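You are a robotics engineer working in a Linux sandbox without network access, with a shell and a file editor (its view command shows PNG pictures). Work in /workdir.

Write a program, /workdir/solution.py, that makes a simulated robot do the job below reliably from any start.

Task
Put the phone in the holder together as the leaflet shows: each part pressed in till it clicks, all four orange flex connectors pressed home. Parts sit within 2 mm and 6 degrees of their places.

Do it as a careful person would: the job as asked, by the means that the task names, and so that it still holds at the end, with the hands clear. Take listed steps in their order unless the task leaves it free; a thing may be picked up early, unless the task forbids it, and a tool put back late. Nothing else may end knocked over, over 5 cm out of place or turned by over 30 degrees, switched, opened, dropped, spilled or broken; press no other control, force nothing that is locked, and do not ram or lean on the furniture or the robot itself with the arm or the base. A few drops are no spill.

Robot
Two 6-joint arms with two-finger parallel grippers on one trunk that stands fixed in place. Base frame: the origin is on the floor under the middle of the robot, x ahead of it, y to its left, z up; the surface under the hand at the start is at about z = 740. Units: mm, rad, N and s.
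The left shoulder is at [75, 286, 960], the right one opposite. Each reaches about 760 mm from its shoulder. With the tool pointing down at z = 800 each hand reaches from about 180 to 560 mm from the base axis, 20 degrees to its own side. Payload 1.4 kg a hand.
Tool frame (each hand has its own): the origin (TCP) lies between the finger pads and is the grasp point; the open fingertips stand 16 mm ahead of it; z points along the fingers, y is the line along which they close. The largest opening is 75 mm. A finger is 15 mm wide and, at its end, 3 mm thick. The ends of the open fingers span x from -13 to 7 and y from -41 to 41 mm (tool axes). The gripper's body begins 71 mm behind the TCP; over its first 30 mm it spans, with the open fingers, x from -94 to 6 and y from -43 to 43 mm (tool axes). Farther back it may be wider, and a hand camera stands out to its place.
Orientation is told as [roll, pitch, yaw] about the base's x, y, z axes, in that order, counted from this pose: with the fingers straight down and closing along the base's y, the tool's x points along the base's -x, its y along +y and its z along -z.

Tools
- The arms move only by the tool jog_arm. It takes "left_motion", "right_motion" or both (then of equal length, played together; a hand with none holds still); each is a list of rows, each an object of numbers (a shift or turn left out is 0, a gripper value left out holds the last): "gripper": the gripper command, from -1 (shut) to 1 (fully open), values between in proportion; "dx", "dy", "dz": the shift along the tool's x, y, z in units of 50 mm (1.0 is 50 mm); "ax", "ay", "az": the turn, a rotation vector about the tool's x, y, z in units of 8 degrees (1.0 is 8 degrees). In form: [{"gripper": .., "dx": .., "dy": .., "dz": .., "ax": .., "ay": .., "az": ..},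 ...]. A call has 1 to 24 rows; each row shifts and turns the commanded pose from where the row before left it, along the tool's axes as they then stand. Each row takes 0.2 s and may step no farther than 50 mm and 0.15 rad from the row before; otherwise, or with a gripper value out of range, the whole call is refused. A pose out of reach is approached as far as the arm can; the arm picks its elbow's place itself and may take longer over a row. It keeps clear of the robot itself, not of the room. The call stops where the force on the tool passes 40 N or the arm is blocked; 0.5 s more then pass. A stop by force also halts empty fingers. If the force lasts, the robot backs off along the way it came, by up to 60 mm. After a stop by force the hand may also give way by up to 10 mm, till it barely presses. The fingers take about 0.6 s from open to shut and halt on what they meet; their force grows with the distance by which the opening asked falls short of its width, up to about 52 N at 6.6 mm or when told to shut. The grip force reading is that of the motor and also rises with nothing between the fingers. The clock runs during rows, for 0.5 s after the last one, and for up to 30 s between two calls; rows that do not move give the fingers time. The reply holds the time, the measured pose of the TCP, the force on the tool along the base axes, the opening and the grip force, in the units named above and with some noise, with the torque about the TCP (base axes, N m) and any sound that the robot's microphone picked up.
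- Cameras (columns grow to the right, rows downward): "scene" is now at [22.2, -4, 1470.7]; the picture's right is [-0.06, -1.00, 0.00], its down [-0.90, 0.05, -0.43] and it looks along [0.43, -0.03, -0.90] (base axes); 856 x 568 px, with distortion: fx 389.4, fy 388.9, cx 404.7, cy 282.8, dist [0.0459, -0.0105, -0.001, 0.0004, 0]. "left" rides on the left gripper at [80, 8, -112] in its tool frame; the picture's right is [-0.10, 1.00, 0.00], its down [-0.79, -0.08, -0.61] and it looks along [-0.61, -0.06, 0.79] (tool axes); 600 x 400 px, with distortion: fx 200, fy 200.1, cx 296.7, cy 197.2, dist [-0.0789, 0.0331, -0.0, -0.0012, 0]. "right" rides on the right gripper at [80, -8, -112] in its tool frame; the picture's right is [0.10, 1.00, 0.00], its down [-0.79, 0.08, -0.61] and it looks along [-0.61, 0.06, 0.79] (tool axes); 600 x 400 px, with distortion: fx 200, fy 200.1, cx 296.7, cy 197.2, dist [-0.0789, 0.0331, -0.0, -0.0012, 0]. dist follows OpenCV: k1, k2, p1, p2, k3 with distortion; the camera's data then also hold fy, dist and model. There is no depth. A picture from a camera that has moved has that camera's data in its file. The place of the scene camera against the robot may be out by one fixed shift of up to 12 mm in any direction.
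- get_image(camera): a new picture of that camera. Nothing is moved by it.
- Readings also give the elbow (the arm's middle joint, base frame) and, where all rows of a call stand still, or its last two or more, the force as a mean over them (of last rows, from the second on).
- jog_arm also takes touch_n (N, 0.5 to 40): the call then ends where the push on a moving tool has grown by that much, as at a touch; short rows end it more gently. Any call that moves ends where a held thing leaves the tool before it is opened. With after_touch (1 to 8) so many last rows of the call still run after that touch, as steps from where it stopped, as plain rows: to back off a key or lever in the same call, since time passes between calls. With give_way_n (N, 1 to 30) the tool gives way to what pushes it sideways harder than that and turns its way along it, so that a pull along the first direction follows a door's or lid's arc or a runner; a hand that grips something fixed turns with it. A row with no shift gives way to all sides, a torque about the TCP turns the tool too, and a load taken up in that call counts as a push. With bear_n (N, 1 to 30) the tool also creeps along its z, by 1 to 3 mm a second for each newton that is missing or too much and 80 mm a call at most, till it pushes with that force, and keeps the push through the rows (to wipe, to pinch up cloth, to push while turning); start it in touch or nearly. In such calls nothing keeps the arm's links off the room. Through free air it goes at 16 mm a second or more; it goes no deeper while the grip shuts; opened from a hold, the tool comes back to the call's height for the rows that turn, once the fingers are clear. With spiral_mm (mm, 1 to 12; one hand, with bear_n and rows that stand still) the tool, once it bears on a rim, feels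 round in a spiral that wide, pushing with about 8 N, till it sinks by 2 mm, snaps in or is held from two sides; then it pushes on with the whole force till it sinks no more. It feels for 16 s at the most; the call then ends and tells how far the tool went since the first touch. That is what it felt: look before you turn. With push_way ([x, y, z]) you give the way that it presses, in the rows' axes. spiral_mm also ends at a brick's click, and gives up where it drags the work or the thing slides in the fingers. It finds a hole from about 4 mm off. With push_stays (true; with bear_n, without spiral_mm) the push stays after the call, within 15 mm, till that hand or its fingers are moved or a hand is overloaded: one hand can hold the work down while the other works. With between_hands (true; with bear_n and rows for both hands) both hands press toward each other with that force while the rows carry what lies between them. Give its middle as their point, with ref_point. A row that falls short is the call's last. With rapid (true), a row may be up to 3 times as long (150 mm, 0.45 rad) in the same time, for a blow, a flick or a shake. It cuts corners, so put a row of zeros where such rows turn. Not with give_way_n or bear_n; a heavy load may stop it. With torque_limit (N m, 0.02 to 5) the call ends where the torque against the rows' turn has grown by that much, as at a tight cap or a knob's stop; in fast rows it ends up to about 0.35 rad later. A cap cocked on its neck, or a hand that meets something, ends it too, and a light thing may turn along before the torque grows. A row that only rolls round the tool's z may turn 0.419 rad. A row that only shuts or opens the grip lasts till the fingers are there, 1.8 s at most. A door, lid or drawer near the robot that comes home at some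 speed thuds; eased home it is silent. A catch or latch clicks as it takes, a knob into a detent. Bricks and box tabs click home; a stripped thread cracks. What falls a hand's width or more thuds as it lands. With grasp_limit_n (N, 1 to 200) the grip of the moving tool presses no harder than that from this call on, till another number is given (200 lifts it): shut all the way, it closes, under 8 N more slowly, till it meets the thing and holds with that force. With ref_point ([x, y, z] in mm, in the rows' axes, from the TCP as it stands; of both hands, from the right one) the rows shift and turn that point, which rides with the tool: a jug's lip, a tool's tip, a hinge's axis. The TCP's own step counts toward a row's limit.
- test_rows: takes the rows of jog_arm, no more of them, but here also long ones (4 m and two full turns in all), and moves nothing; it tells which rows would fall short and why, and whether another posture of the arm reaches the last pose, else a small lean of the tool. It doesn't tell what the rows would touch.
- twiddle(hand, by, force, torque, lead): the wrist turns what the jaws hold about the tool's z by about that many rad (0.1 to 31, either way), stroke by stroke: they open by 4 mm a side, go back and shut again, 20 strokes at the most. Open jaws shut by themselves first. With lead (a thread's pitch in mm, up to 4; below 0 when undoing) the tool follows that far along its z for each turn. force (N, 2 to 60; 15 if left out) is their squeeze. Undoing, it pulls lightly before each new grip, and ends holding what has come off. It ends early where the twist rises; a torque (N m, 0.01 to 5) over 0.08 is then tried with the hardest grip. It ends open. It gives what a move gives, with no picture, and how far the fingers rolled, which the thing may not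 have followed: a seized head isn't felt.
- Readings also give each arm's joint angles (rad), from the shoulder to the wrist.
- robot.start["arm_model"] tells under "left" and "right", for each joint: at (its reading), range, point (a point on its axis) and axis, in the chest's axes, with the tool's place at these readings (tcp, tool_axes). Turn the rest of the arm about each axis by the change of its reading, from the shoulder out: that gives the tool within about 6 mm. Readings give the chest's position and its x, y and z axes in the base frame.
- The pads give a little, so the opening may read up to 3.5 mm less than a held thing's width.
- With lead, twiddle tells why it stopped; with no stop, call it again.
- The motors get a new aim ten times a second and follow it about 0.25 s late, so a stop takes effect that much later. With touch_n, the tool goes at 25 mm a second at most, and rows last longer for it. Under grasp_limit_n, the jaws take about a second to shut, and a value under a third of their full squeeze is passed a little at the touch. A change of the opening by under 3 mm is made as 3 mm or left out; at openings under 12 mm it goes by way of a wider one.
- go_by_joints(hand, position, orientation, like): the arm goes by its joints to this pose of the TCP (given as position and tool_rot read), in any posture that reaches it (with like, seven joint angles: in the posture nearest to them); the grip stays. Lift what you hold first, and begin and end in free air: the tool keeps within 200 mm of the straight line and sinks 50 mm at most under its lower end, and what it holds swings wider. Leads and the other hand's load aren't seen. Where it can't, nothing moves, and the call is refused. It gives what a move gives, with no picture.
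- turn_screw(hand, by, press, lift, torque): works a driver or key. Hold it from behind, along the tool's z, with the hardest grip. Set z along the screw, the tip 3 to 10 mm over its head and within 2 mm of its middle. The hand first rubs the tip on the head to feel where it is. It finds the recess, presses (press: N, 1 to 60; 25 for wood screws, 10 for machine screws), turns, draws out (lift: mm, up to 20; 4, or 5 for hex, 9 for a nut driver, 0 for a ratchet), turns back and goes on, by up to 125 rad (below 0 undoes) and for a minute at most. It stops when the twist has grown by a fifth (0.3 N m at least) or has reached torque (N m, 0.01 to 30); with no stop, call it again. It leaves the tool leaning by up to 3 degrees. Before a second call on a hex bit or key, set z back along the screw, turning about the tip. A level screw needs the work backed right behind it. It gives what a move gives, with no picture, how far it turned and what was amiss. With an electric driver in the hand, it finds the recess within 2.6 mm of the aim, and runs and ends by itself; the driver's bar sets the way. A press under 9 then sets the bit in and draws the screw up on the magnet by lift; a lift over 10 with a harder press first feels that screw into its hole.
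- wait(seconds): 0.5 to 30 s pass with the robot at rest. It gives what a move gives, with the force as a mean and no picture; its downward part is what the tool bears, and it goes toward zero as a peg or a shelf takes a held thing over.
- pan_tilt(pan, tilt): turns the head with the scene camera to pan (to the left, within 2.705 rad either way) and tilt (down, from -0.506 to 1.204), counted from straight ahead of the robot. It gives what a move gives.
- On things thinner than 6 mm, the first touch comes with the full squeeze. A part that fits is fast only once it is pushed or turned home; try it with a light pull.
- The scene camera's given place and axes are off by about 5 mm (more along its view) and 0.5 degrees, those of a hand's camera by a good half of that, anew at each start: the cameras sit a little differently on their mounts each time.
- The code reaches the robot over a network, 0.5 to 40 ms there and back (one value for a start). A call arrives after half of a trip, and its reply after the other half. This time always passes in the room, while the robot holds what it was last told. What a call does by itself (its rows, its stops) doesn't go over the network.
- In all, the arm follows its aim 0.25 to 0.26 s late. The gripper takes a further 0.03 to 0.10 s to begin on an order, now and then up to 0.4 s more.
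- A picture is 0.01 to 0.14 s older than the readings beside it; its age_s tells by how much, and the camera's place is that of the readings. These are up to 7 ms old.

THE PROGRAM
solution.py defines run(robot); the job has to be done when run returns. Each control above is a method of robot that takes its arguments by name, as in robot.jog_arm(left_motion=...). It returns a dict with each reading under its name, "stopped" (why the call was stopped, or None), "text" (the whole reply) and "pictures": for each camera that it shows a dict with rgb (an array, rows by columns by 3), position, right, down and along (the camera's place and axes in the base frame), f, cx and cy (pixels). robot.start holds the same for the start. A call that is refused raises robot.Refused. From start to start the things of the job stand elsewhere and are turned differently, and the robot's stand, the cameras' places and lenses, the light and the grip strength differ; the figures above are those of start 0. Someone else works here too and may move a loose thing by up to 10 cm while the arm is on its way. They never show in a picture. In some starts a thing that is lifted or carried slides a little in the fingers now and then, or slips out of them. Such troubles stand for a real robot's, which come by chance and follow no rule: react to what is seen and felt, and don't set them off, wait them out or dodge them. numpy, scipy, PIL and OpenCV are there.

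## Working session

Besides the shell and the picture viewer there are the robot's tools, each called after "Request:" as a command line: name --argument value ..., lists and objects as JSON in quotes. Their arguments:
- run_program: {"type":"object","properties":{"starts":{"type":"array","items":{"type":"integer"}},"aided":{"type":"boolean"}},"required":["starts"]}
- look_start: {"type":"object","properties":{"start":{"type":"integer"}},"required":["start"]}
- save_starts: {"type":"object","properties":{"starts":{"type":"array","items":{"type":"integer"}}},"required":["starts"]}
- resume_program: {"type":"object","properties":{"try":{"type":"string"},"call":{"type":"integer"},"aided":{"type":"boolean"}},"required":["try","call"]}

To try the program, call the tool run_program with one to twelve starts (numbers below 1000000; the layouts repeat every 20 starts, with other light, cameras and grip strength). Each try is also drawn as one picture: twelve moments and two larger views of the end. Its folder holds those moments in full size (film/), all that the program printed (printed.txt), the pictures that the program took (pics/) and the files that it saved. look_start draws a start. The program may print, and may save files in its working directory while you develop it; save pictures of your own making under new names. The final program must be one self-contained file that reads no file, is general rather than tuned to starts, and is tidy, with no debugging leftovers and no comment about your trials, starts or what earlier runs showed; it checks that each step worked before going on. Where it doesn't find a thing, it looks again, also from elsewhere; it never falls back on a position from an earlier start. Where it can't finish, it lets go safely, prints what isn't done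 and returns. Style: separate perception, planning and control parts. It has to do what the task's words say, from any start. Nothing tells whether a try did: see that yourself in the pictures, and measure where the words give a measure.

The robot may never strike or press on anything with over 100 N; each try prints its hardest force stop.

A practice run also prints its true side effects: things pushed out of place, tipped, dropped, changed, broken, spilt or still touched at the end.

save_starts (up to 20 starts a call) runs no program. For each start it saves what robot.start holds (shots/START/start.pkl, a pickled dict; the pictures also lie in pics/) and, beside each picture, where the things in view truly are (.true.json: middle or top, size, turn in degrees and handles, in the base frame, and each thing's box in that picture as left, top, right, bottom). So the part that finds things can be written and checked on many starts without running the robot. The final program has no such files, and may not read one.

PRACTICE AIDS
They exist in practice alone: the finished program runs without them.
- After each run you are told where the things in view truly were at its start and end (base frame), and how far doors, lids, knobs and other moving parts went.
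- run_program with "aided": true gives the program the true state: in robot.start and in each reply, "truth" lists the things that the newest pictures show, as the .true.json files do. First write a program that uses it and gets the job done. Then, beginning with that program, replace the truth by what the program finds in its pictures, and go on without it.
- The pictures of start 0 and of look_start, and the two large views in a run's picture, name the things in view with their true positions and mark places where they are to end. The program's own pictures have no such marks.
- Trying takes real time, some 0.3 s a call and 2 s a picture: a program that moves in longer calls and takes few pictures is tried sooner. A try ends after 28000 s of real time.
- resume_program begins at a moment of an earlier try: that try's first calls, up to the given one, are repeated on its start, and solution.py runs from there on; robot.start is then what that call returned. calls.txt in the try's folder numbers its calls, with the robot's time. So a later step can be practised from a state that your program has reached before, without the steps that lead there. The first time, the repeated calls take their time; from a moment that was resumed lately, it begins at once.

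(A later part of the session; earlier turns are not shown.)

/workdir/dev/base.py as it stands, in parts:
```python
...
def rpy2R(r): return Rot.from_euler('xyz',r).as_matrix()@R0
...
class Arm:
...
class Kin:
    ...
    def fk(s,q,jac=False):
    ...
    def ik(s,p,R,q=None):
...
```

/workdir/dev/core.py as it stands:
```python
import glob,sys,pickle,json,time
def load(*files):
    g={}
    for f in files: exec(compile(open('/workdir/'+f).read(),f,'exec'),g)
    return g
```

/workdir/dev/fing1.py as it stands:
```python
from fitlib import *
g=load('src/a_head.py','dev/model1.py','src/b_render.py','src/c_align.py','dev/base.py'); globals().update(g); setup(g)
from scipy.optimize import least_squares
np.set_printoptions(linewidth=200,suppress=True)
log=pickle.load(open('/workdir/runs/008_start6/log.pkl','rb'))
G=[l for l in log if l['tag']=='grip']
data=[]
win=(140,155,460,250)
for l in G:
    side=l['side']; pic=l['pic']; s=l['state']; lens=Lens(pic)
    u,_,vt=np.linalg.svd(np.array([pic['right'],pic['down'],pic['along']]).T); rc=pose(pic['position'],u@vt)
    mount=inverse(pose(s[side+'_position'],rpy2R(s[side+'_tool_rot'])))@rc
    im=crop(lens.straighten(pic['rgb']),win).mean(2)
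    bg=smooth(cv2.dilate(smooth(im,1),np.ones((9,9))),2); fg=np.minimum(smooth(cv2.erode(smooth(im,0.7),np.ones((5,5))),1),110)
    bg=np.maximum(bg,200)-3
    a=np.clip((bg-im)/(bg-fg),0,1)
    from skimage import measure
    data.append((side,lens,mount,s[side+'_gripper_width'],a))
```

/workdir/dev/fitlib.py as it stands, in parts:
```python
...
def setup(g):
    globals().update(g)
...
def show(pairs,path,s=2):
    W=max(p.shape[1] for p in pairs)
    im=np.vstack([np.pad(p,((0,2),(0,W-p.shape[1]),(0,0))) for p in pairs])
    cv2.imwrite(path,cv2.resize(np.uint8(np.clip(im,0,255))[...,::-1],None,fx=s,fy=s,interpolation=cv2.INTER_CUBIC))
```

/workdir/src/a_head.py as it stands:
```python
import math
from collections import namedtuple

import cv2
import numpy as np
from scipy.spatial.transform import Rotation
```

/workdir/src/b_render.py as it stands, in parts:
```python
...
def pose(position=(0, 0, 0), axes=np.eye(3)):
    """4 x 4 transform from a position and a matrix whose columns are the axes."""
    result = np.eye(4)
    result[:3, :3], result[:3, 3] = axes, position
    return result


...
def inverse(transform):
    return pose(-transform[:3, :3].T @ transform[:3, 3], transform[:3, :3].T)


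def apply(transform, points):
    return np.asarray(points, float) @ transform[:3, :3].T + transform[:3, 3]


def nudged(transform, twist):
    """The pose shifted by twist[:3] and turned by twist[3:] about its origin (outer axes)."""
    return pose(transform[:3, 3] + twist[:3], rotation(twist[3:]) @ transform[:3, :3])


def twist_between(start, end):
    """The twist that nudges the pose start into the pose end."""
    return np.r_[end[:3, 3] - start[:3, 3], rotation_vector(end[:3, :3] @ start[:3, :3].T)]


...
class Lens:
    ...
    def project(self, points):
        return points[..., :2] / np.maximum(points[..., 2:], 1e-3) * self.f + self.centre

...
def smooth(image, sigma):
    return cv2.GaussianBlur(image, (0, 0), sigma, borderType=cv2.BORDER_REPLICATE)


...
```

View /tmp/a.png

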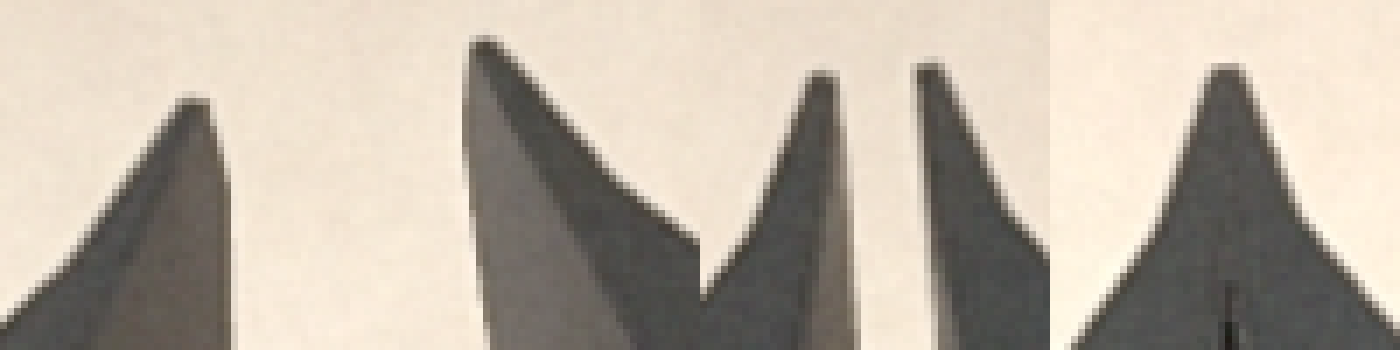

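```bash
cd /workdir/dev && sed -i '/skimage/d' fing1.py && cat >> fing1.py <<'E'
# sections: xn,zn,xf,zf,inner,outer
S0=np.array([[5,16,-3,16,0,1.5],[6.5,14.5,-5,15,0,2.2],[6.5,0,-18,2,0,7],[6.5,-25,-40,-20,0,20],[6.5,-45,-60,-40,0,27]],float)
SS=np.array([[.5,.02,1,.02,.5,1],[.02,1,1,1,.5,1],[2,5,5,1,1,3],[4,8,10,1,2,8],[5,8,15,1,3,8]],float)
def sil(S,lens,mount,w,fine=8):
    c=np.zeros(((win[3]-win[1])*fine,(win[2]-win[0])*fine),np.uint8); M=inverse(mount)
    for sg in(1,-1):
        P=np.array([[[s[0],sg*(w/2+s[4]),s[1]],[s[0],sg*(w/2+s[5]),s[1]],[s[2],sg*(w/2+s[4]),s[3]],[s[2],sg*(w/2+min(s[5],S[1,5]+0.25*(15-s[3]))),s[3]]] for s in S])
        px=(lens.project(apply(M,P))-(win[0]-.5,win[1]-.5))*fine-.5
        for k in range(len(S)-1):
            cv2.fillConvexPoly(c,cv2.convexHull(np.int32(np.rint(px[k:k+2].reshape(-1,2)*16))),255,8,4)
    return smooth(cv2.resize(c,None,fx=1/fine,fy=1/fine,interpolation=cv2.INTER_AREA).astype(np.float32)/255,0.5)
sig=np.r_[SS.ravel(),[2.5]*3,[0.005]*3,[2.5]*3,[0.005]*3]
def unpack(x):
    x=x*sig; return S0+x[:S0.size].reshape(S0.shape),dict(left=x[-12:-6],right=x[-6:])
def res(x,soft):
    S,m=unpack(x); out=[x*1.0]
    for side,lens,mount,w,a in data:
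        r=sil(S,lens,nudged(mount,m[side]),w)-a
        r[85:]=0
        if w<30: r[45:,150:170]=0
        wt=np.clip(1.5-np.arange(r.shape[0])/50,0.25,1)[:,None]
        out.append((3*wt*(smooth(r,soft) if soft else r)).ravel())
    return np.concatenate(out)
x=np.zeros(len(sig))
step=np.minimum(0.3/sig,1); step[-9:-6]=0.4; step[-3:]=0.4
for soft in (3,3,2,2,1,1,1,0,0,0,0,0):
    r=res(x,soft); J=[]
    for k in range(len(x)):
        e=np.zeros(len(x)); e[k]=step[k]; J.append(((res(x+e,soft)-res(x-e,soft))/(2*step[k])).astype(np.float32))
    J=np.array(J); d=-np.linalg.solve((J@J.T).astype(float),J@r); x+=np.clip(d,-1,1); print(soft,(r@r).round(1),np.abs(d).max().round(2),flush=True)
S,m=unpack(x); print(S.round(2)); print({k:v.round(4) for k,v in m.items()})
pickle.dump((S,m),open('fing.pkl','wb'))
show([np.repeat((128+200*(sil(S,lens,nudged(mount,m[side]),w)-a))[...,None],3,2) for side,lens,mount,w,a in data[::2]],'/tmp/a.png',3)
E
time python fing1.py
```

```text
3 21242.3 4.54
3 12217.1 2.29
2 6060.8 1.62
2 5480.5 1.17
1 5570.9 0.49
1 5552.5 1.39
1 5629.2 1.03
0 6287.8 2.24
0 6282.4 1.99
0 6255.1 0.29
0 6243.7 1.1
0 6258.1 1.44
[[  4.9   16.    -2.86  16.     0.04   1.5 ]
 [  6.5   15.48  -5.5   16.39   0.06   2.22]
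 [  6.65 -11.25 -19.49   2.04   0.3    7.08]
 [  6.71 -27.75 -38.31 -19.97   1.56  14.15]
 [  6.98 -51.22 -58.42 -40.23   2.18  23.72]]
{'left': array([-0.5227, -3.2235,  3.0198,  0.0004, -0.0095, -0.008 ]), 'right': array([ 3.1136, -0.4804,  1.2802,  0.0008, -0.0157, -0.0026])}
real	0m20.109s
user	0m18.066s
sys	0m2.964s
```

View /tmp/a.png

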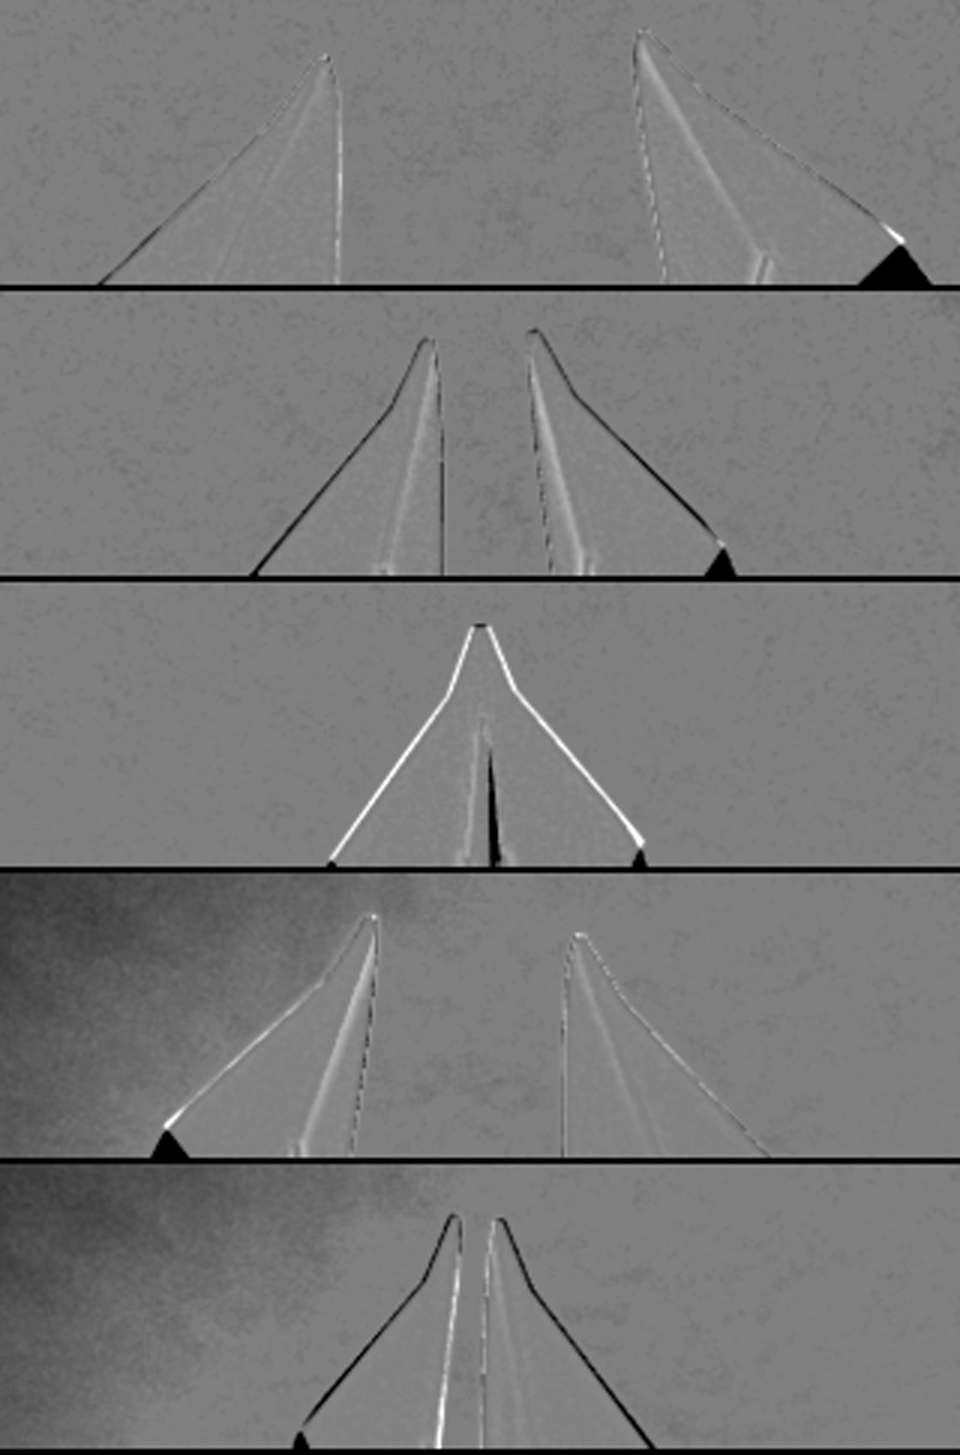

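```bash
cd /workdir/dev && python - <<'E'
s=open('fing1.py').read()
s=s.replace("sig=np.r_[SS.ravel(),","sig=np.r_[SS.ravel(),1,1,").replace("m[side]),w)-a","m[side]),w if w>1 else x[S0.size+(side=='left')])-a").replace("r[85:]=0","r[78:]=0").replace("[3,2.5","[3,2.5")
s=s.replace("print(S.round(2));","print(S.round(2),x[S0.size:S0.size+2]);")
open('fing1.py','w').write(s)
E
python fing1.py | tail -9
```

```text
0 5467.2 0.23
0 5465.4 0.35
0 5472.3 0.31
[[  4.99  16.    -3.08  16.     0.09   1.5 ]
 [  6.5   16.36  -5.47  15.71   0.14   2.7 ]
 [  5.65  -9.59 -18.85   1.78   0.31   7.66]
 [  5.69 -27.4  -37.72 -20.07   1.48  14.97]
 [  5.14 -48.47 -60.32 -40.     2.8   24.17]] [-2.17079706 -2.33849448]
{'left': array([-1.8086, -2.6335,  1.1361,  0.0025,  0.0063, -0.0046]), 'right': array([ 1.7582, -1.3173, -0.5031, -0.003 ,  0.0017, -0.006 ])}
```

View /tmp/a.png

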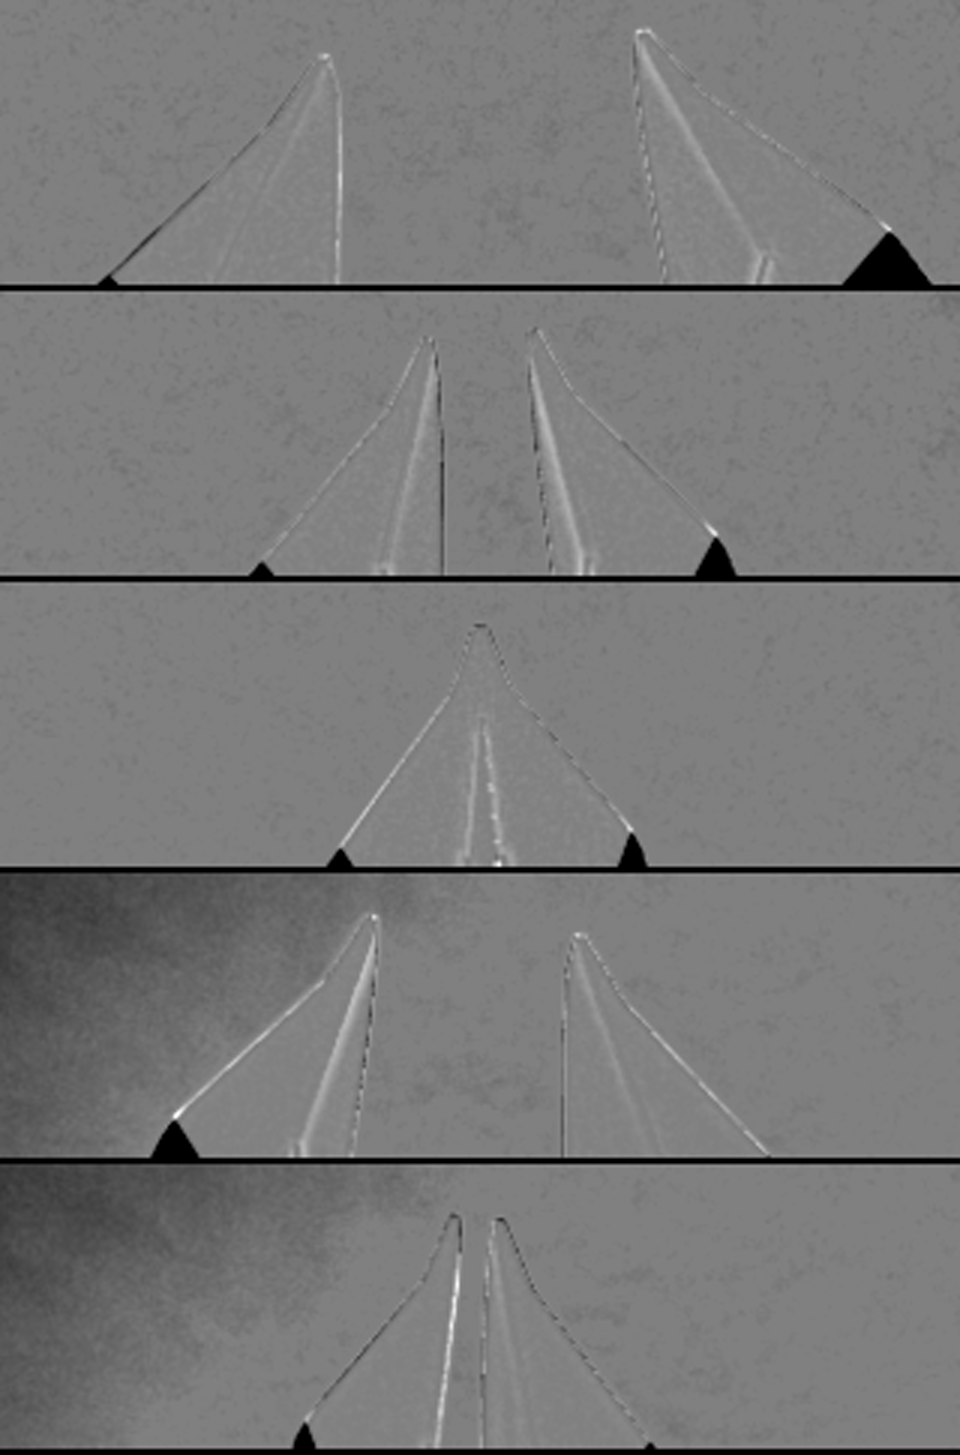

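```bash
cd /workdir
cat > dev/e7.py <<'E'
def run(robot):
    import time
    A={s:Arm(robot,s) for s in ('left','right')}
    K={s:Kin(robot.start['arm_model'][s]) for s in A}
    log=[]
    def rec(tag,r):
        log.append(dict(tag=tag,state={k:v for k,v in r.items() if k not in('pictures','truth')},cmd={s:(A[s].cp.copy(),A[s].cR.copy()) for s in A}))
    rec('start',robot.start)
    def both(T,n=None,zeros=0,grip=None,**kw):
        rows={s:A[s].rows(T[s][0],T[s][1],A[s].cp,A[s].cR,grip=grip) for s in A}
        m=max(len(r) for r in rows.values())+zeros
        r=robot.jog_arm(**{s+'_motion':rows[s]+[{}]*(m-len(rows[s])) for s in A},**kw)
        for s in A: A[s].cp,A[s].cR=T[s]; A[s].last=r
        return r
    t0=time.time()
    for x,y,z,pt in ((330,150,830,0),(450,130,830,-0.2)):
        T={'left':(np.array([x,y,z],float),rpy2R([0,pt,0])),'right':(np.array([x,-y,z],float),rpy2R([0,pt,0]))}
        rec('go',both(T,grip=-1))
        for w in (0.5,0.5,1,2,4): rec('wait',robot.wait(seconds=w))
        q={s:K[s].ik(*T[s])[0] for s in A}
        for d in [1]*8+[-1]*16+[1]*12+[-4,4,-4,4,-8,8]:
            for s in A: q[s]=q[s]+d*np.array([1,-1,1,1.5,1.5,1.5])*0.002
            rec('step',both({s:K[s].fk(q[s]) for s in A}))
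        for w in (0.5,0.5,1,2,4): rec('wait',robot.wait(seconds=w))
    print('time',time.time()-t0,len(log))
    pickle.dump((robot.start['arm_model'],log),open('log.pkl','wb'))
E
cat dev/base.py dev/e7.py > solution.py
```

```text
(no output)
```

Request:
run_program --starts '[0,3,6,9]' --aided true

```text
start 0: the program ran to its end; ended at 107 s after 106 calls; force stops 0; side effects: none; picture: runs/009_start0/film.png
truly, at the start (base frame, mm): earpiece middle [257.0, 204.0, 745.0], turned -101.0 degrees; light sensor middle [261.0, 275.0, 752.0], turned -85.0 degrees; logic board middle [421.0, 174.0, 751.0], turned -96.0 degrees; copper shield middle [356.0, 181.0, 744.0], turned -82.0 degrees; tin shield middle [291.0, 254.0, 744.0], turned -88.0 degrees; main camera middle [327.0, 268.0, 745.0], turned -74.0 degrees; wide-angle camera middle [364.0, 225.0, 752.0], turned -95.0 degrees; port board middle [264.0, -165.0, 752.0], turned -79.0 degrees; brass shield middle [316.0, -283.0, 744.0], turned -73.0 degrees; vibration motor middle [264.0, -287.0, 752.0], turned -90.0 degrees; loudspeaker middle [355.0, -206.0, 745.0], turned -116.0 degrees; earphone jack middle [279.0, -236.0, 745.0], turned -69.0 degrees; pouch battery middle [418.0, -183.0, 752.0], turned -87.0 degrees; camera cover middle [423.0, 274.0, 750.0], turned -91.0 degrees; speaker cover middle [418.0, -287.0, 750.0], turned -94.0 degrees; port connector middle [376.0, -45.0, 766.0], turned to 120.0 degrees (shut 0.0, open 125.0)
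truly, at the end (base frame, mm): earpiece middle [257.0, 204.0, 745.0], turned -101.0 degrees; light sensor middle [261.0, 275.0, 752.0], turned -85.0 degrees; logic board middle [421.0, 174.0, 751.0], turned -96.0 degrees; copper shield middle [356.0, 181.0, 744.0], turned -82.0 degrees; tin shield middle [291.0, 254.0, 744.0], turned -88.0 degrees; main camera middle [327.0, 268.0, 745.0], turned -74.0 degrees; port board middle [264.0, -165.0, 752.0], turned -79.0 degrees; brass shield middle [316.0, -283.0, 744.0], turned -73.0 degrees; vibration motor middle [264.0, -287.0, 752.0], turned -90.0 degrees; loudspeaker middle [355.0, -206.0, 745.0], turned -116.0 degrees; earphone jack middle [279.0, -236.0, 745.0], turned -69.0 degrees; pouch battery middle [418.0, -183.0, 752.0], turned -87.0 degrees; camera cover middle [423.0, 274.0, 750.0], turned -91.0 degrees; speaker cover middle [418.0, -287.0, 750.0], turned -94.0 degrees; port connector middle [376.0, -45.0, 766.0], turned to 120.0 degrees (shut 0.0, open 125.0); display connector middle [381.0, 28.0, 765.0], turned to 120.0 degrees (shut 0.0, open 125.0)
truly, parts that move: port connector turns from 0 (shut) to 125 (open) degrees: 120 at the start, 120 to 120 on the way, 120 at the end; display connector turns from 0 (shut) to 125 (open) degrees: 120 at the start, 120 to 120 on the way, 120 at the end
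time 120.2761116027832 107

start 3: the program ran to its end; ended at 107 s after 106 calls; force stops 0; side effects: none; picture: runs/009_start3/film.png
truly, at the start (base frame, mm): selfie camera middle [261.0, 255.0, 752.0], turned -82.0 degrees; earpiece middle [259.0, 287.0, 745.0], turned -76.0 degrees; light sensor middle [261.0, 375.0, 752.0], turned -85.0 degrees; logic board middle [417.0, 270.0, 751.0], turned -99.0 degrees; copper shield middle [308.0, 277.0, 744.0], turned -71.0 degrees; tin shield middle [311.0, 376.0, 744.0], turned -83.0 degrees; main camera middle [447.0, 322.0, 745.0], turned -83.0 degrees; wide-angle camera middle [364.0, 325.0, 752.0], turned -95.0 degrees; port board middle [270.0, -64.0, 752.0], turned -84.0 degrees; brass shield middle [310.0, -93.0, 744.0], turned -119.0 degrees; vibration motor middle [264.0, -187.0, 752.0], turned -90.0 degrees; loudspeaker middle [356.0, -104.0, 745.0], turned -92.0 degrees; earphone jack middle [267.0, -114.0, 745.0], turned -79.0 degrees; pouch battery middle [418.0, -83.0, 752.0], turned -87.0 degrees; camera cover middle [420.0, 375.0, 750.0], turned -84.0 degrees; speaker cover middle [332.0, -188.0, 744.0], turned -95.0 degrees
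truly, at the end (base frame, mm): selfie camera middle [261.0, 255.0, 752.0], turned -82.0 degrees; earpiece middle [259.0, 287.0, 745.0], turned -76.0 degrees; light sensor middle [261.0, 375.0, 752.0], turned -85.0 degrees; logic board middle [417.0, 270.0, 751.0], turned -99.0 degrees; copper shield middle [308.0, 277.0, 744.0], turned -71.0 degrees; tin shield middle [311.0, 376.0, 744.0], turned -83.0 degrees; main camera middle [447.0, 322.0, 745.0], turned -83.0 degrees; wide-angle camera middle [364.0, 325.0, 752.0], turned -95.0 degrees; port board middle [270.0, -64.0, 752.0], turned -84.0 degrees; brass shield middle [310.0, -93.0, 744.0], turned -119.0 degrees; vibration motor middle [264.0, -187.0, 752.0], turned -90.0 degrees; loudspeaker middle [356.0, -104.0, 745.0], turned -92.0 degrees; earphone jack middle [267.0, -114.0, 745.0], turned -79.0 degrees; pouch battery middle [418.0, -83.0, 752.0], turned -87.0 degrees; camera cover middle [420.0, 375.0, 750.0], turned -84.0 degrees; speaker cover middle [332.0, -188.0, 744.0], turned -95.0 degrees
time 127.67769765853882 107

start 6: the program ran to its end; ended at 105 s after 106 calls; force stops 0; side effects: none; picture: runs/009_start6/film.png
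truly, at the start (base frame, mm): selfie camera middle [261.0, 305.0, 752.0], turned -82.0 degrees; earpiece middle [264.0, 396.0, 745.0], turned -96.0 degrees; light sensor middle [261.0, 425.0, 752.0], turned -85.0 degrees; logic board middle [421.0, 320.0, 751.0], turned -94.0 degrees; copper shield middle [312.0, 304.0, 751.0], turned -83.0 degrees; tin shield middle [331.0, 423.0, 744.0], turned -83.0 degrees; main camera middle [355.0, 318.0, 745.0], turned -89.0 degrees; wide-angle camera middle [364.0, 375.0, 752.0], turned -95.0 degrees; port board middle [264.0, -13.0, 752.0], turned -85.0 degrees; brass shield middle [306.0, -59.0, 744.0], turned -95.0 degrees; vibration motor middle [264.0, -137.0, 752.0], turned -90.0 degrees; loudspeaker middle [360.0, -50.0, 745.0], turned -104.0 degrees; earphone jack middle [346.0, -134.0, 745.0], turned -82.0 degrees; pouch battery middle [418.0, -33.0, 752.0], turned -87.0 degrees; camera cover middle [434.0, 425.0, 750.0], turned -90.0 degrees; speaker cover middle [418.0, -137.0, 750.0], turned -94.0 degrees
truly, at the end (base frame, mm): selfie camera middle [261.0, 305.0, 752.0], turned -82.0 degrees; earpiece middle [264.0, 396.0, 745.0], turned -96.0 degrees; light sensor middle [261.0, 425.0, 752.0], turned -85.0 degrees; logic board middle [421.0, 320.0, 751.0], turned -94.0 degrees; copper shield middle [312.0, 304.0, 751.0], turned -83.0 degrees; tin shield middle [331.0, 423.0, 744.0], turned -83.0 degrees; main camera middle [355.0, 318.0, 745.0], turned -89.0 degrees; wide-angle camera middle [364.0, 375.0, 752.0], turned -95.0 degrees; port board middle [264.0, -13.0, 752.0], turned -85.0 degrees; brass shield middle [306.0, -59.0, 744.0], turned -95.0 degrees; vibration motor middle [264.0, -137.0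, 752.0], turned -90.0 degrees; loudspeaker middle [360.0, -50.0, 745.0], turned -104.0 degrees; earphone jack middle [346.0, -134.0, 745.0], turned -82.0 degrees; pouch battery middle [418.0, -33.0, 752.0], turned -87.0 degrees; camera cover middle [434.0, 425.0, 750.0], turned -90.0 degrees; speaker cover middle [418.0, -137.0, 750.0], turned -94.0 degrees
time 120.7796642780304 107

start 9: the program ran to its end; ended at 106 s after 106 calls; force stops 0; side effects: none; picture: runs/009_start9/film.png
truly, at the start (base frame, mm): earpiece middle [262.0, 188.0, 745.0], turned -115.0 degrees; light sensor middle [261.0, 225.0, 752.0], turned -85.0 degrees; logic board middle [425.0, 122.0, 751.0], turned -93.0 degrees; copper shield middle [364.0, 104.0, 744.0], turned -78.0 degrees; tin shield middle [313.0, 198.0, 744.0], turned -118.0 degrees; main camera middle [342.0, 143.0, 745.0], turned -66.0 degrees; wide-angle camera middle [364.0, 175.0, 752.0], turned -95.0 degrees; port board middle [275.0, -213.0, 751.0], turned -81.0 degrees; brass shield middle [334.0, -331.0, 744.0], turned -117.0 degrees; vibration motor middle [264.0, -337.0, 752.0], turned -90.0 degrees; loudspeaker middle [346.0, -249.0, 745.0], turned -82.0 degrees; earphone jack middle [258.0, -309.0, 745.0], turned -95.0 degrees; pouch battery middle [418.0, -233.0, 752.0], turned -87.0 degrees; camera cover middle [431.0, 229.0, 750.0], turned -90.0 degrees; speaker cover middle [418.0, -337.0, 750.0], turned -94.0 degrees; display connector middle [380.0, -22.0, 765.0], turned to 120.0 degrees (shut 0.0, open 125.0)
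truly, at the end (base frame, mm): earpiece middle [262.0, 188.0, 745.0], turned -115.0 degrees; light sensor middle [261.0, 225.0, 752.0], turned -85.0 degrees; logic board middle [425.0, 122.0, 751.0], turned -93.0 degrees; copper shield middle [364.0, 104.0, 744.0], turned -78.0 degrees; tin shield middle [313.0, 198.0, 744.0], turned -118.0 degrees; main camera middle [342.0, 143.0, 745.0], turned -66.0 degrees; wide-angle camera middle [364.0, 175.0, 752.0], turned -95.0 degrees; port board middle [275.0, -213.0, 751.0], turned -81.0 degrees; brass shield middle [334.0, -331.0, 744.0], turned -117.0 degrees; vibration motor middle [264.0, -337.0, 752.0], turned -90.0 degrees; loudspeaker middle [346.0, -249.0, 745.0], turned -82.0 degrees; earphone jack middle [258.0, -309.0, 745.0], turned -95.0 degrees; pouch battery middle [418.0, -233.0, 752.0], turned -87.0 degrees; camera cover middle [431.0, 229.0, 750.0], turned -90.0 degrees; speaker cover middle [418.0, -337.0, 750.0], turned -94.0 degrees; pouch battery connector middle [437.0, -194.0, 760.0], turned to 95.0 degrees (shut 0.0, open 125.0)
truly, parts that move: display connector turns from 0 (shut) to 125 (open) degrees: 120 at the start, 120 to 120 on the way, 120 at the end; pouch battery connector turns from 0 (shut) to 125 (open) degrees: 95 at the start, 95 to 95 on the way, 95 at the end
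time 121.3393919467926 107
```

```bash
ls /workdir/runs
```

```text
002_start1
003_start4
004_start6
005_start6
006_start6
007_start6
008_start6
009_start0
009_start3
009_start6
009_start9
```

```bash
cd /workdir/dev && cat > an7.py <<'E'
from fitlib import *
g=load('src/a_head.py','dev/base.py'); globals().update(g)
np.set_printoptions(linewidth=200,suppress=True)
def get(st,side):
    am,log=pickle.load(open(f'/workdir/runs/009_start{st}/log.pkl','rb')); K=Kin(am[side]); out=[]
    for l in log:
        s=l['state']; qr=np.array(s[side+'_joint angles'])[[0,1,3,4,5,6]]
        q,_=K.ik(np.array(s[side+'_position']),rpy2R(s[side+'_tool_rot']),qr); qc,_=K.ik(*l['cmd'][side],qr)
        out.append((l['tag'],qc,q,qr,np.array(s[side+'_position'])-l['cmd'][side][0],np.array(s[side+'_force'])))
    return out
if __name__=='__main__':
    o=get(0,'left')
    for k,(t,qc,q,qr,e,f) in enumerate(o[:56]): print(k,t,((qc-q)*1000).round(1),'dq',((q-o[max(k-1,0)][2])*1000).round(1),e.round(1),f)
E
python an7.py
```

```text
0 start [0. 0. 0. 0. 0. 0.] dq [0. 0. 0. 0. 0. 0.] [0. 0. 0.] [-0.4  0.2 -0.2]
1 go [ -2.2   5.8  -2.7 -24.1   0.5 -21.1] dq [-304.5  165.7  440.3 -576.8    5.5 -274.6] [-5.8  1.   2.2] [-0.2  0.5  1.6]
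2 wait [ -1.    0.7  -2.1  -2.1  -0.5 -10. ] dq [ -1.3   5.1  -0.6 -22.    1.  -11.2] [-1.2 -0.1 -0.1] [-3.8  1.1  0.5]
3 wait [-0.1  1.4 -3.2 -0.9  1.3 -9.1] dq [-0.9 -0.7  1.  -1.2 -1.8 -0.9] [-1.2 -0.1 -0.1] [-4.   2.   1.1]
4 wait [-0.2  0.8 -2.7 -0.8  1.3 -9.2] dq [ 0.1  0.6 -0.5 -0.1 -0.   0.1] [-1.1 -0.2 -0.2] [-3.7  1.4  0.2]
5 wait [-0.2  0.8 -2.7 -0.8  1.3 -9.2] dq [0. 0. 0. 0. 0. 0.] [-1.1 -0.2 -0.2] [-2.4  0.9  0.5]
6 wait [-0.1  0.5 -2.2 -0.9  1.3 -9.1] dq [-0.1  0.3 -0.4  0.1 -0.  -0.1] [-1.  -0.2 -0.2] [-2.8  1.2  1.5]
7 step [ 1.2 -1.3 -0.1  1.7  4.3 -6.7] dq [ 0.6 -0.2 -0.1  0.4 -0.   0.6] [ 0.1 -0.7 -0.4] [1.  0.9 0.3]
8 step [-0.  -3.1 -0.8  3.6  4.6 -3. ] dq [ 3.3 -0.3  2.7  1.1  2.7 -0.8] [-0.2 -0.9 -1.1] [ 4.  -0.8 -0.1]
9 step [ 0.7 -4.6  0.7  7.1  6.3  0.7] dq [ 1.3 -0.5  0.5 -0.5  1.3 -0.7] [ 0.9 -1.3 -1.4] [ 2.5 -0.7 -1.2]
10 step [ 0.8 -2.3 -3.6 12.1  7.   1.8] dq [ 1.9 -4.3  6.4 -2.   2.2  1.9] [ 0.8 -1.3 -1.7] [ 5.3 -2.7 -1.6]
11 step [ 2.8 -0.9 -4.3 12.7 10.9  5.8] dq [ 0.  -3.3  2.7  2.5 -0.9 -1. ] [ 0.8 -1.2 -1.3] [ 5.7 -3.2 -1.4]
12 step [-0.9 -3.5  0.8  5.5  7.6  8.1] dq [ 5.7  0.6 -3.1 10.1  6.3  0.7] [ 0.4 -1.6 -0.9] [ 2.8  0.3 -0.3]
13 step [ 1.3 -3.6 -0.   6.8  9.7 10.3] dq [-0.2 -1.9  2.9  1.7  0.9  0.8] [ 0.5 -1.2 -1.1] [ 4.4 -1.2 -1.5]
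14 step [-1.5 -4.6 -0.5  8.6  7.4  8.4] dq [ 4.8 -1.   2.5  1.2  5.3  4.8] [ 0.4 -1.7 -1.6] [ 2.6  0.8 -1.9]
15 step [-2.6 -3.1 -1.8  4.4  2.7  2.3] dq [-0.9  0.5 -0.7  1.2  1.7  3.1] [-0.6 -1.  -1.3] [ 1.3 -1.2 -1.7]
16 step [-2.9 -1.7 -1.1  1.5 -0.3 -1. ] dq [-1.7  0.6 -2.7 -0.1 -0.   0.3] [-0.6 -0.7 -0.7] [-1.7  2.1 -1.5]
17 step [-3.9  1.  -1.   0.2 -3.4 -2. ] dq [-1.  -0.7 -2.1 -1.7  0.  -2. ] [-0.5 -0.5  0.1] [-1.   1.2  0. ]
18 step [-2.4  3.9 -4.4 -2.2 -4.1 -5.4] dq [-3.5 -0.9  1.5 -0.6 -2.2  0.5] [-1.5  0.5  0.3] [-0.1 -0.3  2. ]
19 step [-3.1  1.6 -1.5 -7.6 -8.4 -9.2] dq [-1.3  4.3 -4.9  2.3  1.3  0.7] [-1.8  1.   0.3] [-4.6  1.7  1.2]
20 step [ -3.4   2.3  -1.7  -8.5 -10.6 -11.5] dq [-1.7  1.2 -1.8 -2.1 -0.9 -0.7] [-1.9  1.2  0.5] [-5.5  1.7  0.7]
21 step [ -0.1  -1.7   3.3 -12.   -3.8  -8.1] dq [-5.3  6.  -7.   0.5 -9.8 -6.4] [-1.4  1.   0.5] [-5.3  2.8  1.4]
22 step [ -1.9   2.1  -1.9  -7.2  -7.7 -10.9] dq [-0.2 -1.7  3.2 -7.7  0.9 -0.2] [-1.7  1.1  0.4] [-1.  -0.6  1.6]
23 step [ 0.2  4.4 -8.8  0.1 -5.7 -7.8] dq [ -4.1  -0.3   4.9 -10.4  -5.   -6.1] [-2.   1.7 -0.4] [ 2.6 -2.6  0.4]
24 step [-1.4 -0.3  0.5 -4.5 -6.9 -8.4] dq [ -0.5   6.6 -11.4   1.6  -1.8  -2.5] [-0.5  0.7  0.1] [-2.9  1.4  1.5]
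25 step [ -3.4   1.6   0.6  -7.6 -10.7 -11.4] dq [ 0.1  0.2 -2.1  0.1  0.9  0.1] [-1.   0.8  0.6] [-5.3  0.6  1. ]
26 step [  0.    1.2  -0.1 -10.2  -5.7  -9. ] dq [-5.5  2.3 -1.3 -0.4 -8.1 -5.5] [-1.7  1.4  0.6] [-4.9  1.1  0.7]
27 step [ -0.9   0.    1.9 -13.1  -6.9  -8.9] dq [-1.1  3.2 -4.  -0.1 -1.8 -3.1] [-1.9  1.4  0.7] [-3.5  0.8  0.4]
28 step [ -0.3   2.3  -2.5  -3.3  -8.2 -10.3] dq [ -2.6  -0.3   2.4 -12.8  -1.6  -1.6] [-0.7  1.3  0.2] [ 1.5 -1.8  0.4]
29 step [ 0.3  1.4  2.7 -7.3 -6.1 -8.7] dq [-2.6  2.8 -7.2  1.  -5.1 -4.6] [-0.   0.9  1.1] [-5.9  2.1  1. ]
30 step [-1.5  1.4  1.5 -9.  -9.1 -9.6] dq [-0.1  2.  -0.8 -1.2 -0.  -2.1] [-0.9  1.1  0.8] [-4.7  1.2  1.3]
31 step [ 0.6 -1.6  2.9 -6.2 -5.3 -6.4] dq [-0.2  1.   0.6  0.1 -0.8 -0.2] [-0.1  1.   0.2] [ 0.8 -0.3  1.1]
32 step [ 0.8 -1.3 -1.6 -2.7 -2.8 -3.2] dq [ 1.8 -2.3  6.4 -0.5  0.6 -0.2] [-0.9  1.1 -0.6] [ 5.2 -2.7 -0.9]
33 step [ 0.1 -2.9  0.3  2.  -0.7 -0.9] dq [ 2.7 -0.4  0.2 -1.6  0.8  0.7] [ 0.2  0.  -0.9] [ 0.1  0.3 -1.2]
34 step [ 2.3 -4.3  1.8  4.8  2.3  2.2] dq [-0.1 -0.6  0.5  0.1 -0.  -0.1] [ 1.3 -0.2 -1.1] [ 4.7 -1.9 -0.9]
35 step [ 0.3 -4.9  1.3  6.7  5.3  6.3] dq [ 3.9 -1.4  2.4  1.2  0.1 -1.1] [ 1.  -1.  -1.4] [ 3.1  0.2 -1.7]
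36 step [-0.4 -3.8 -1.9 10.9  6.4  8.5] dq [ 2.8 -3.2  5.3 -1.3  1.8  0.8] [ 0.8 -1.3 -1.7] [ 3.7 -0.9 -2.3]
37 step [-0.1 -1.3 -6.5 13.4  6.2  7.8] dq [ 1.7 -4.5  6.6  0.5  3.2  3.7] [ 0.1 -0.9 -1.9] [ 4.5 -1.2 -1.9]
38 step [ 2.  -1.8 -4.3 14.9  9.2 11. ] dq [-0.1 -1.4 -0.2  1.6 -0.  -0.1] [ 1.2 -1.1 -1.7] [ 4.1 -1.5 -1.5]
39 step [ 0.4 -1.6 -2.3  9.9  9.3 10.4] dq [ 3.6 -2.3  0.   8.   2.9  3.6] [ 0.6 -1.4 -1.1] [ 2.5  0.6 -0.6]
40 step [-0.4 -4.2 -0.8 11.   6.   8.6] dq [2.8 0.6 0.5 1.9 6.3 4.8] [ 1.1 -1.4 -1.7] [ 6.4 -2.  -2.3]
41 step [ 1.8 -6.   1.8  2.9  8.4  9.8] dq [-0.1 -0.2 -0.6 11.1  0.6  1.8] [ 0.2 -0.6 -1.4] [ 1.2 -1.8 -0.9]
42 step [ 0.8 -2.3 -0.7  7.5  7.9  8.8] dq [ 3.  -5.7  4.6 -1.6  3.5  4. ] [ 0.7 -1.1 -1. ] [ 4.1 -1.6 -1.9]
43 step [-0.5  3.8 -4.9 -5.6 -2.3 -3.5] dq [-6.7  1.9 -3.9  1.1 -1.8  0.3] [-2.3  1.2  0.4] [-1.3 -0.3 -0.5]
44 step [ 0.7 -1.8 -0.5  5.9  6.1  5.7] dq [ 6.8 -2.4  3.6  0.5  3.6  2.8] [ 0.6 -0.9 -0.8] [ 6.2 -1.3 -2.1]
45 step [-2.3  5.1 -7.4 -4.4 -2.3 -4.3] dq [-5.   1.  -1.1 -1.7 -3.6 -2. ] [-3.   0.9  0.3] [-2.9  1.3 -0.1]
46 step [ 0.7 -1.3  1.4  6.1  7.   7.7] dq [ 5.  -1.5 -0.9  1.5  2.7 -0. ] [ 1.3 -1.3 -0.3] [ 4.3 -1.3 -1. ]
47 step [ -3.    5.   -2.5 -11.8 -11.1 -12. ] dq [-12.3   9.7 -12.   -6.1  -5.9  -4.3] [-2.5  1.6  1.2] [-5.3  1.9  1.3]
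48 step [ 2.6 -7.2  5.3  4.6  8.7  9.6] dq [10.4 -3.9  8.2  7.7  4.2  2.4] [ 1.7 -1.1 -1.2] [ 6.  -1.4 -1.1]
49 wait [ 2.8 -6.1  4.1  4.6  8.7  7.8] dq [-0.2 -1.   1.1 -0.1 -0.   1.8] [ 1.5 -1.  -1.1] [ 4.9 -1.7 -1.4]
50 wait [ 2.7 -5.8  3.7  4.8  8.7  7.7] dq [ 0.1 -0.3  0.4 -0.1 -0.   0.1] [ 1.4 -1.  -1.1] [ 4.7 -0.4 -1.6]
51 wait [ 2.5 -5.9  3.9  4.7  8.7  9.5] dq [ 0.2  0.1 -0.2  0.1  0.  -1.8] [ 1.4 -1.  -1.1] [ 4.7 -0.5 -1.5]
52 wait [ 2.3 -5.6  3.4  4.9  8.7  9.4] dq [ 0.1 -0.3  0.4 -0.1 -0.   0.1] [ 1.3 -1.  -1.1] [ 3.5 -1.1 -1.7]
53 wait [ 2.4 -4.9  2.3  5.2  8.7  9.4] dq [-0.  -0.7  1.1 -0.4  0.  -0. ] [ 1.1 -0.9 -1.1] [ 2.8 -0.2 -2.2]
54 go [ -4.2   4.5   2.4 -10.    7.7 -21. ] dq [ -45.4  242.7 -420.7  -12.7   66.8  -32.7] [-2.2 -3.3  2.4] [-4.2  0.8  0.9]
55 wait [ -2.7   0.8   5.7  -9.6   7.9 -14.7] dq [-1.4  3.7 -3.3 -0.4 -0.2 -6.3] [-1.3 -2.8  1.7] [-4.4  1.   0.1]
```

```bash
cd /workdir/dev
cat > arm2.py <<'E'
from fitlib import *
g=load('src/a_head.py','dev/model1.py','src/b_render.py','src/c_align.py','dev/base.py'); globals().update(g); setup(g)
log,_=pickle.load(open('/workdir/dev/set6.pkl','rb')); res=pickle.load(open('/workdir/dev/cams2.pkl','rb'))
st=pickle.load(open('/workdir/shots/6/start.pkl','rb')); S,m=pickle.load(open('fing.pkl','rb'))
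np.set_printoptions(linewidth=200,suppress=True)
print({k:np.round(v,2) for k,v in st['arm_model']['left'].items() if k in('point','axis','at','range')})
for side in ('left','right'):
    K=Kin(st['arm_model'][side]); A=[];B=[];I=[];Q=[]
    for i,l in enumerate(log):
        if l['side']!=side: continue
        s=l['state']; q=np.array(s[side+'_joint angles'])[[0,1,3,4,5,6]]; p=np.array(s[side+'_position']); R=rpy2R(s[side+'_tool_rot'])
        pf,Rf,J=K.fk(q,True)
        pic=l['pic']; u,_,vt=np.linalg.svd(np.array([pic['right'],pic['down'],pic['along']]).T); rc=pose(pic['position'],u@vt)
        mount=nudged(inverse(pose(p,R))@rc,m[side])
        tool=pose((376,150,740))@res[i][0]@inverse(mount)
        e=twist_between(pose(p,R),tool)
        # gravity levers: torque about each joint of unit weight at tcp, at wrist
        lev=J[2]/300
        wrist=p-R[:,2]*150; Jw=J[2]+np.cross(J[3:].T,wrist-p)[:,2]
        com=p+R@np.array([-30,0,-130]); Jc=(J[2]+np.cross(J[3:].T,com-p)[:,2])/300
        F=np.c_[J*0.04,J*Jc*0.04,np.r_[np.eye(3),np.zeros((3,3))]*3,np.r_[R,np.zeros((3,3))]*2]
        A.append(F);B.append(e);I.append(i);Q.append(np.r_[q,Jc])
    A=np.array(A);B=np.array(B); w=np.array([1/.5]*3+[1/.004]*3); ok=np.ones(len(A),bool)
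    for it in range(4):
        M=(A[ok]*w[:,None]).reshape(-1,A.shape[2]); y=(B[ok]*w).ravel(); x=np.linalg.solve(M.T@M+np.eye(M.shape[1]),M.T@y)
        r=B-A@x; ok=np.linalg.norm(r*w,axis=1)<8
    print(side,ok.sum(),len(ok),x.round(2)); print('rms',r[ok].std(0).round(4))
    for k in range(len(A)):
        if side=='left' and k%2==0: print(I[k],Q[k][:6].round(2),Q[k][7:11].round(2),r[k,:3].round(1),(r[k,3:]*1000).round(0))
E
python arm2.py
```

```text
{'at': array([0.05, 0.2 , 0.  , 1.66, 1.27, 1.58, 0.04]), 'range': array([[-2.58,  3.02],
       [-1.54,  2.06],
       [ 0.  ,  0.  ],
       [ 0.03,  3.05],
       [-1.54,  1.54],
       [ 0.03,  3.11],
       [-2.06,  2.06]]), 'point': array([[ 60. , 300. , -40.9],
       [ 80. , 299.1,   0. ],
       [ 80. , 299.1,   0. ],
       [131.8, 296.7, 258.8],
       [383.5, 285.1, 246.7],
       [423.7, 283.3, 173.1],
       [384.6, 285.4, 137.4]]), 'axis': array([[ 0.  ,  0.  , -1.  ],
       [ 0.05,  1.  ,  0.  ],
       [ 0.  ,  0.  ,  0.  ],
       [ 0.05,  1.  ,  0.  ],
       [ 0.05,  1.  ,  0.  ],
       [ 1.  , -0.05,  0.01],
       [-0.01, -0.01,  1.  ]])}
left 60 61 [ 0.04 -0.83  0.6   1.02  0.02 -0.44  0.   -0.29 -0.19 -0.64 -1.87 -0.02  6.35 -0.13 -0.75  0.16 -0.3  -0.73]
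rms [0.817  0.7472 0.6006 0.0057 0.0044 0.0037]
0 [0.26 0.43 2.07 0.07 1.72 0.22] [-1.18 -0.81 -0.16  0.01] [0.1 0.4 1.1] [ 2. -4.  0.]
2 [0.53 0.56 1.84 0.19 1.85 0.44] [-1.32 -0.85 -0.16  0.01] [-0.4 -0.7  0.8] [ 6. -6. -3.]
4 [0.4  0.57 1.95 0.12 1.78 0.35] [-1.25 -0.78 -0.14  0.01] [-0.4  0.7 -0.2] [ 5. -3.  0.]
6 [0.24 0.63 1.76 0.55 1.62 0.23] [-1.25 -0.73 -0.03 -0.  ] [-0.4 -0.4  0.5] [ 1. -2. -3.]
8 [0.48 0.76 1.52 0.67 1.66 0.47] [-1.39 -0.78 -0.03 -0.01] [-0.8 -0.2  0.7] [ 3. -5. -4.]
10 [0.37 0.79 1.47 0.89 1.57 0.38] [-1.33 -0.71  0.05 -0.02] [-0.3  1.7 -1.1] [ 3. -0.  3.]
12 [0.21 0.9  1.24 1.19 1.54 0.21] [-1.37 -0.68  0.11 -0.01] [-0.6 -0.2 -0.4] [-2. -5. -1.]
14 [0.47 1.12 0.82 1.37 1.49 0.45] [-1.52 -0.73  0.1  -0.03] [-2.4  1.  -0.7] [ 1. -8. -3.]
16 [0.22 0.57 1.84 0.64 1.69 0.82] [-1.17 -0.7  -0.   -0.02] [-0.6  1.  -0.1] [3. 2. 2.]
18 [-0.25  0.73  1.56  0.79  1.57 -0.24] [-1.31 -0.73  0.02  0.01] [-2.2 -0.9  1. ] [  1. -10.   9.]
20 [-0.28  0.54  1.89  0.65  1.56 -0.27] [-1.11 -0.66  0.03  0.01] [-0.4 -0.3 -0.4] [-8. -3.  1.]
22 [-0.34  0.36  2.17  0.55  1.56 -0.33] [-0.92 -0.61  0.02  0.01] [ 0.6  0.3 -0.6] [-10.   0.   2.]
30 [ 0.4   0.39  2.27 -0.09  1.79  0.33] [-1.05 -0.72 -0.16  0.01] [ 0.1 -0.3  0.4] [ 4. -3. -3.]
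32 [0.56 0.47 2.13 0.   1.87 0.47] [-1.14 -0.74 -0.15  0.01] [ 0.6 -0.3  0.3] [ 7. -5. -3.]
34 [0.58 0.61 1.89 0.12 1.9  0.51] [-1.3  -0.8  -0.15  0.01] [-0.1  0.   0.4] [ 8. -8. -1.]
36 [0.44 0.52 2.05 0.02 1.82 0.38] [-1.2  -0.76 -0.15  0.01] [-0.1  0.4 -0.3] [ 7. -3. -0.]
38 [ 0.27  0.46  2.17 -0.05  1.73  0.23] [-1.13 -0.74 -0.16  0.01] [ 0.1  1.1 -0. ] [ 3. -2.  2.]
40 [0.39 0.66 1.71 0.53 1.66 0.37] [-1.3  -0.76 -0.05 -0.  ] [-0.7 -0.6  0.7] [ 1. -3. -4.]
42 [ 0.65  0.59  1.84  0.53  1.34 -0.89] [-1.22 -0.73 -0.04  0.01] [ 0.9  1.  -1.4] [ 6. -0.  4.]
44 [ 0.41  0.44  2.07  0.52  1.31 -1.14] [-1.04 -0.67 -0.02  0.01] [ 0.1  0.3 -0.7] [1. 4. 3.]
46 [ 0.37  0.49  2.    0.39  1.45 -0.41] [-1.12 -0.71 -0.05  0.  ] [ 0.2  0.6 -0.3] [ 2. -0.  3.]
48 [-0.29  0.1   2.77 -0.37  1.4  -0.23] [-0.68 -0.59 -0.18 -0.01] [ 0.8 -0.3 -0.1] [-7.  3.  1.]
50 [-0.01  0.22  2.61 -0.34  1.56 -0.01] [-0.82 -0.63 -0.19 -0.  ] [ 0.6 -0.8  0.1] [-2.  4. -2.]
52 [-0.43  0.29  2.49 -0.26  1.32 -0.34] [-0.9  -0.65 -0.18 -0.01] [ 0.4  0.1 -1.2] [-12.   7.  -0.]
54 [-0.2   0.38  2.37 -0.26  1.46 -0.15] [-1.01 -0.69 -0.19 -0.01] [-0.8 -0.6  0.5] [  2. -10.  14.]
56 [-0.    0.49  2.18 -0.19  1.56 -0.01] [-1.16 -0.74 -0.19 -0.  ] [-0.1 -0.7  0.5] [ -2. -13.   5.]
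58 [-0.32  0.54  2.08 -0.12  1.39 -0.25] [-1.22 -0.77 -0.18 -0.01] [-1.4 -0.7 -1. ] [ 9. 51. 34.]
75 [-0.17  0.5   1.7   1.03  1.58 -0.17] [-1.12 -0.7   0.08  0.01] [ 0.7  0.8 -0.5] [-11.  -5.   3.]
77 [-0.2   0.39  2.09  0.66  1.57 -0.2 ] [-0.95 -0.62  0.04  0.01] [ 1.4 -0.2 -0.9] [-12.  -2.  -1.]
79 [0.1  0.48 1.72 1.02 1.56 0.11] [-1.11 -0.7   0.08 -0.01] [ 1.2 -0.6  0. ] [-4. -4. -1.]
81 [0.12 0.38 2.1  0.66 1.58 0.13] [-0.94 -0.62  0.04 -0.  ] [ 1.6 -0.6  0.1] [-3. -0. -1.]
right 27 29 [ 0.09  0.12 -0.24  0.5   0.49  0.2   0.    0.08 -0.94 -0.12 -1.58 -0.02  4.   -0.25  0.2   0.73  1.15 -0.48]
rms [0.6781 0.8853 0.6833 0.004  0.0043 0.0036]
```

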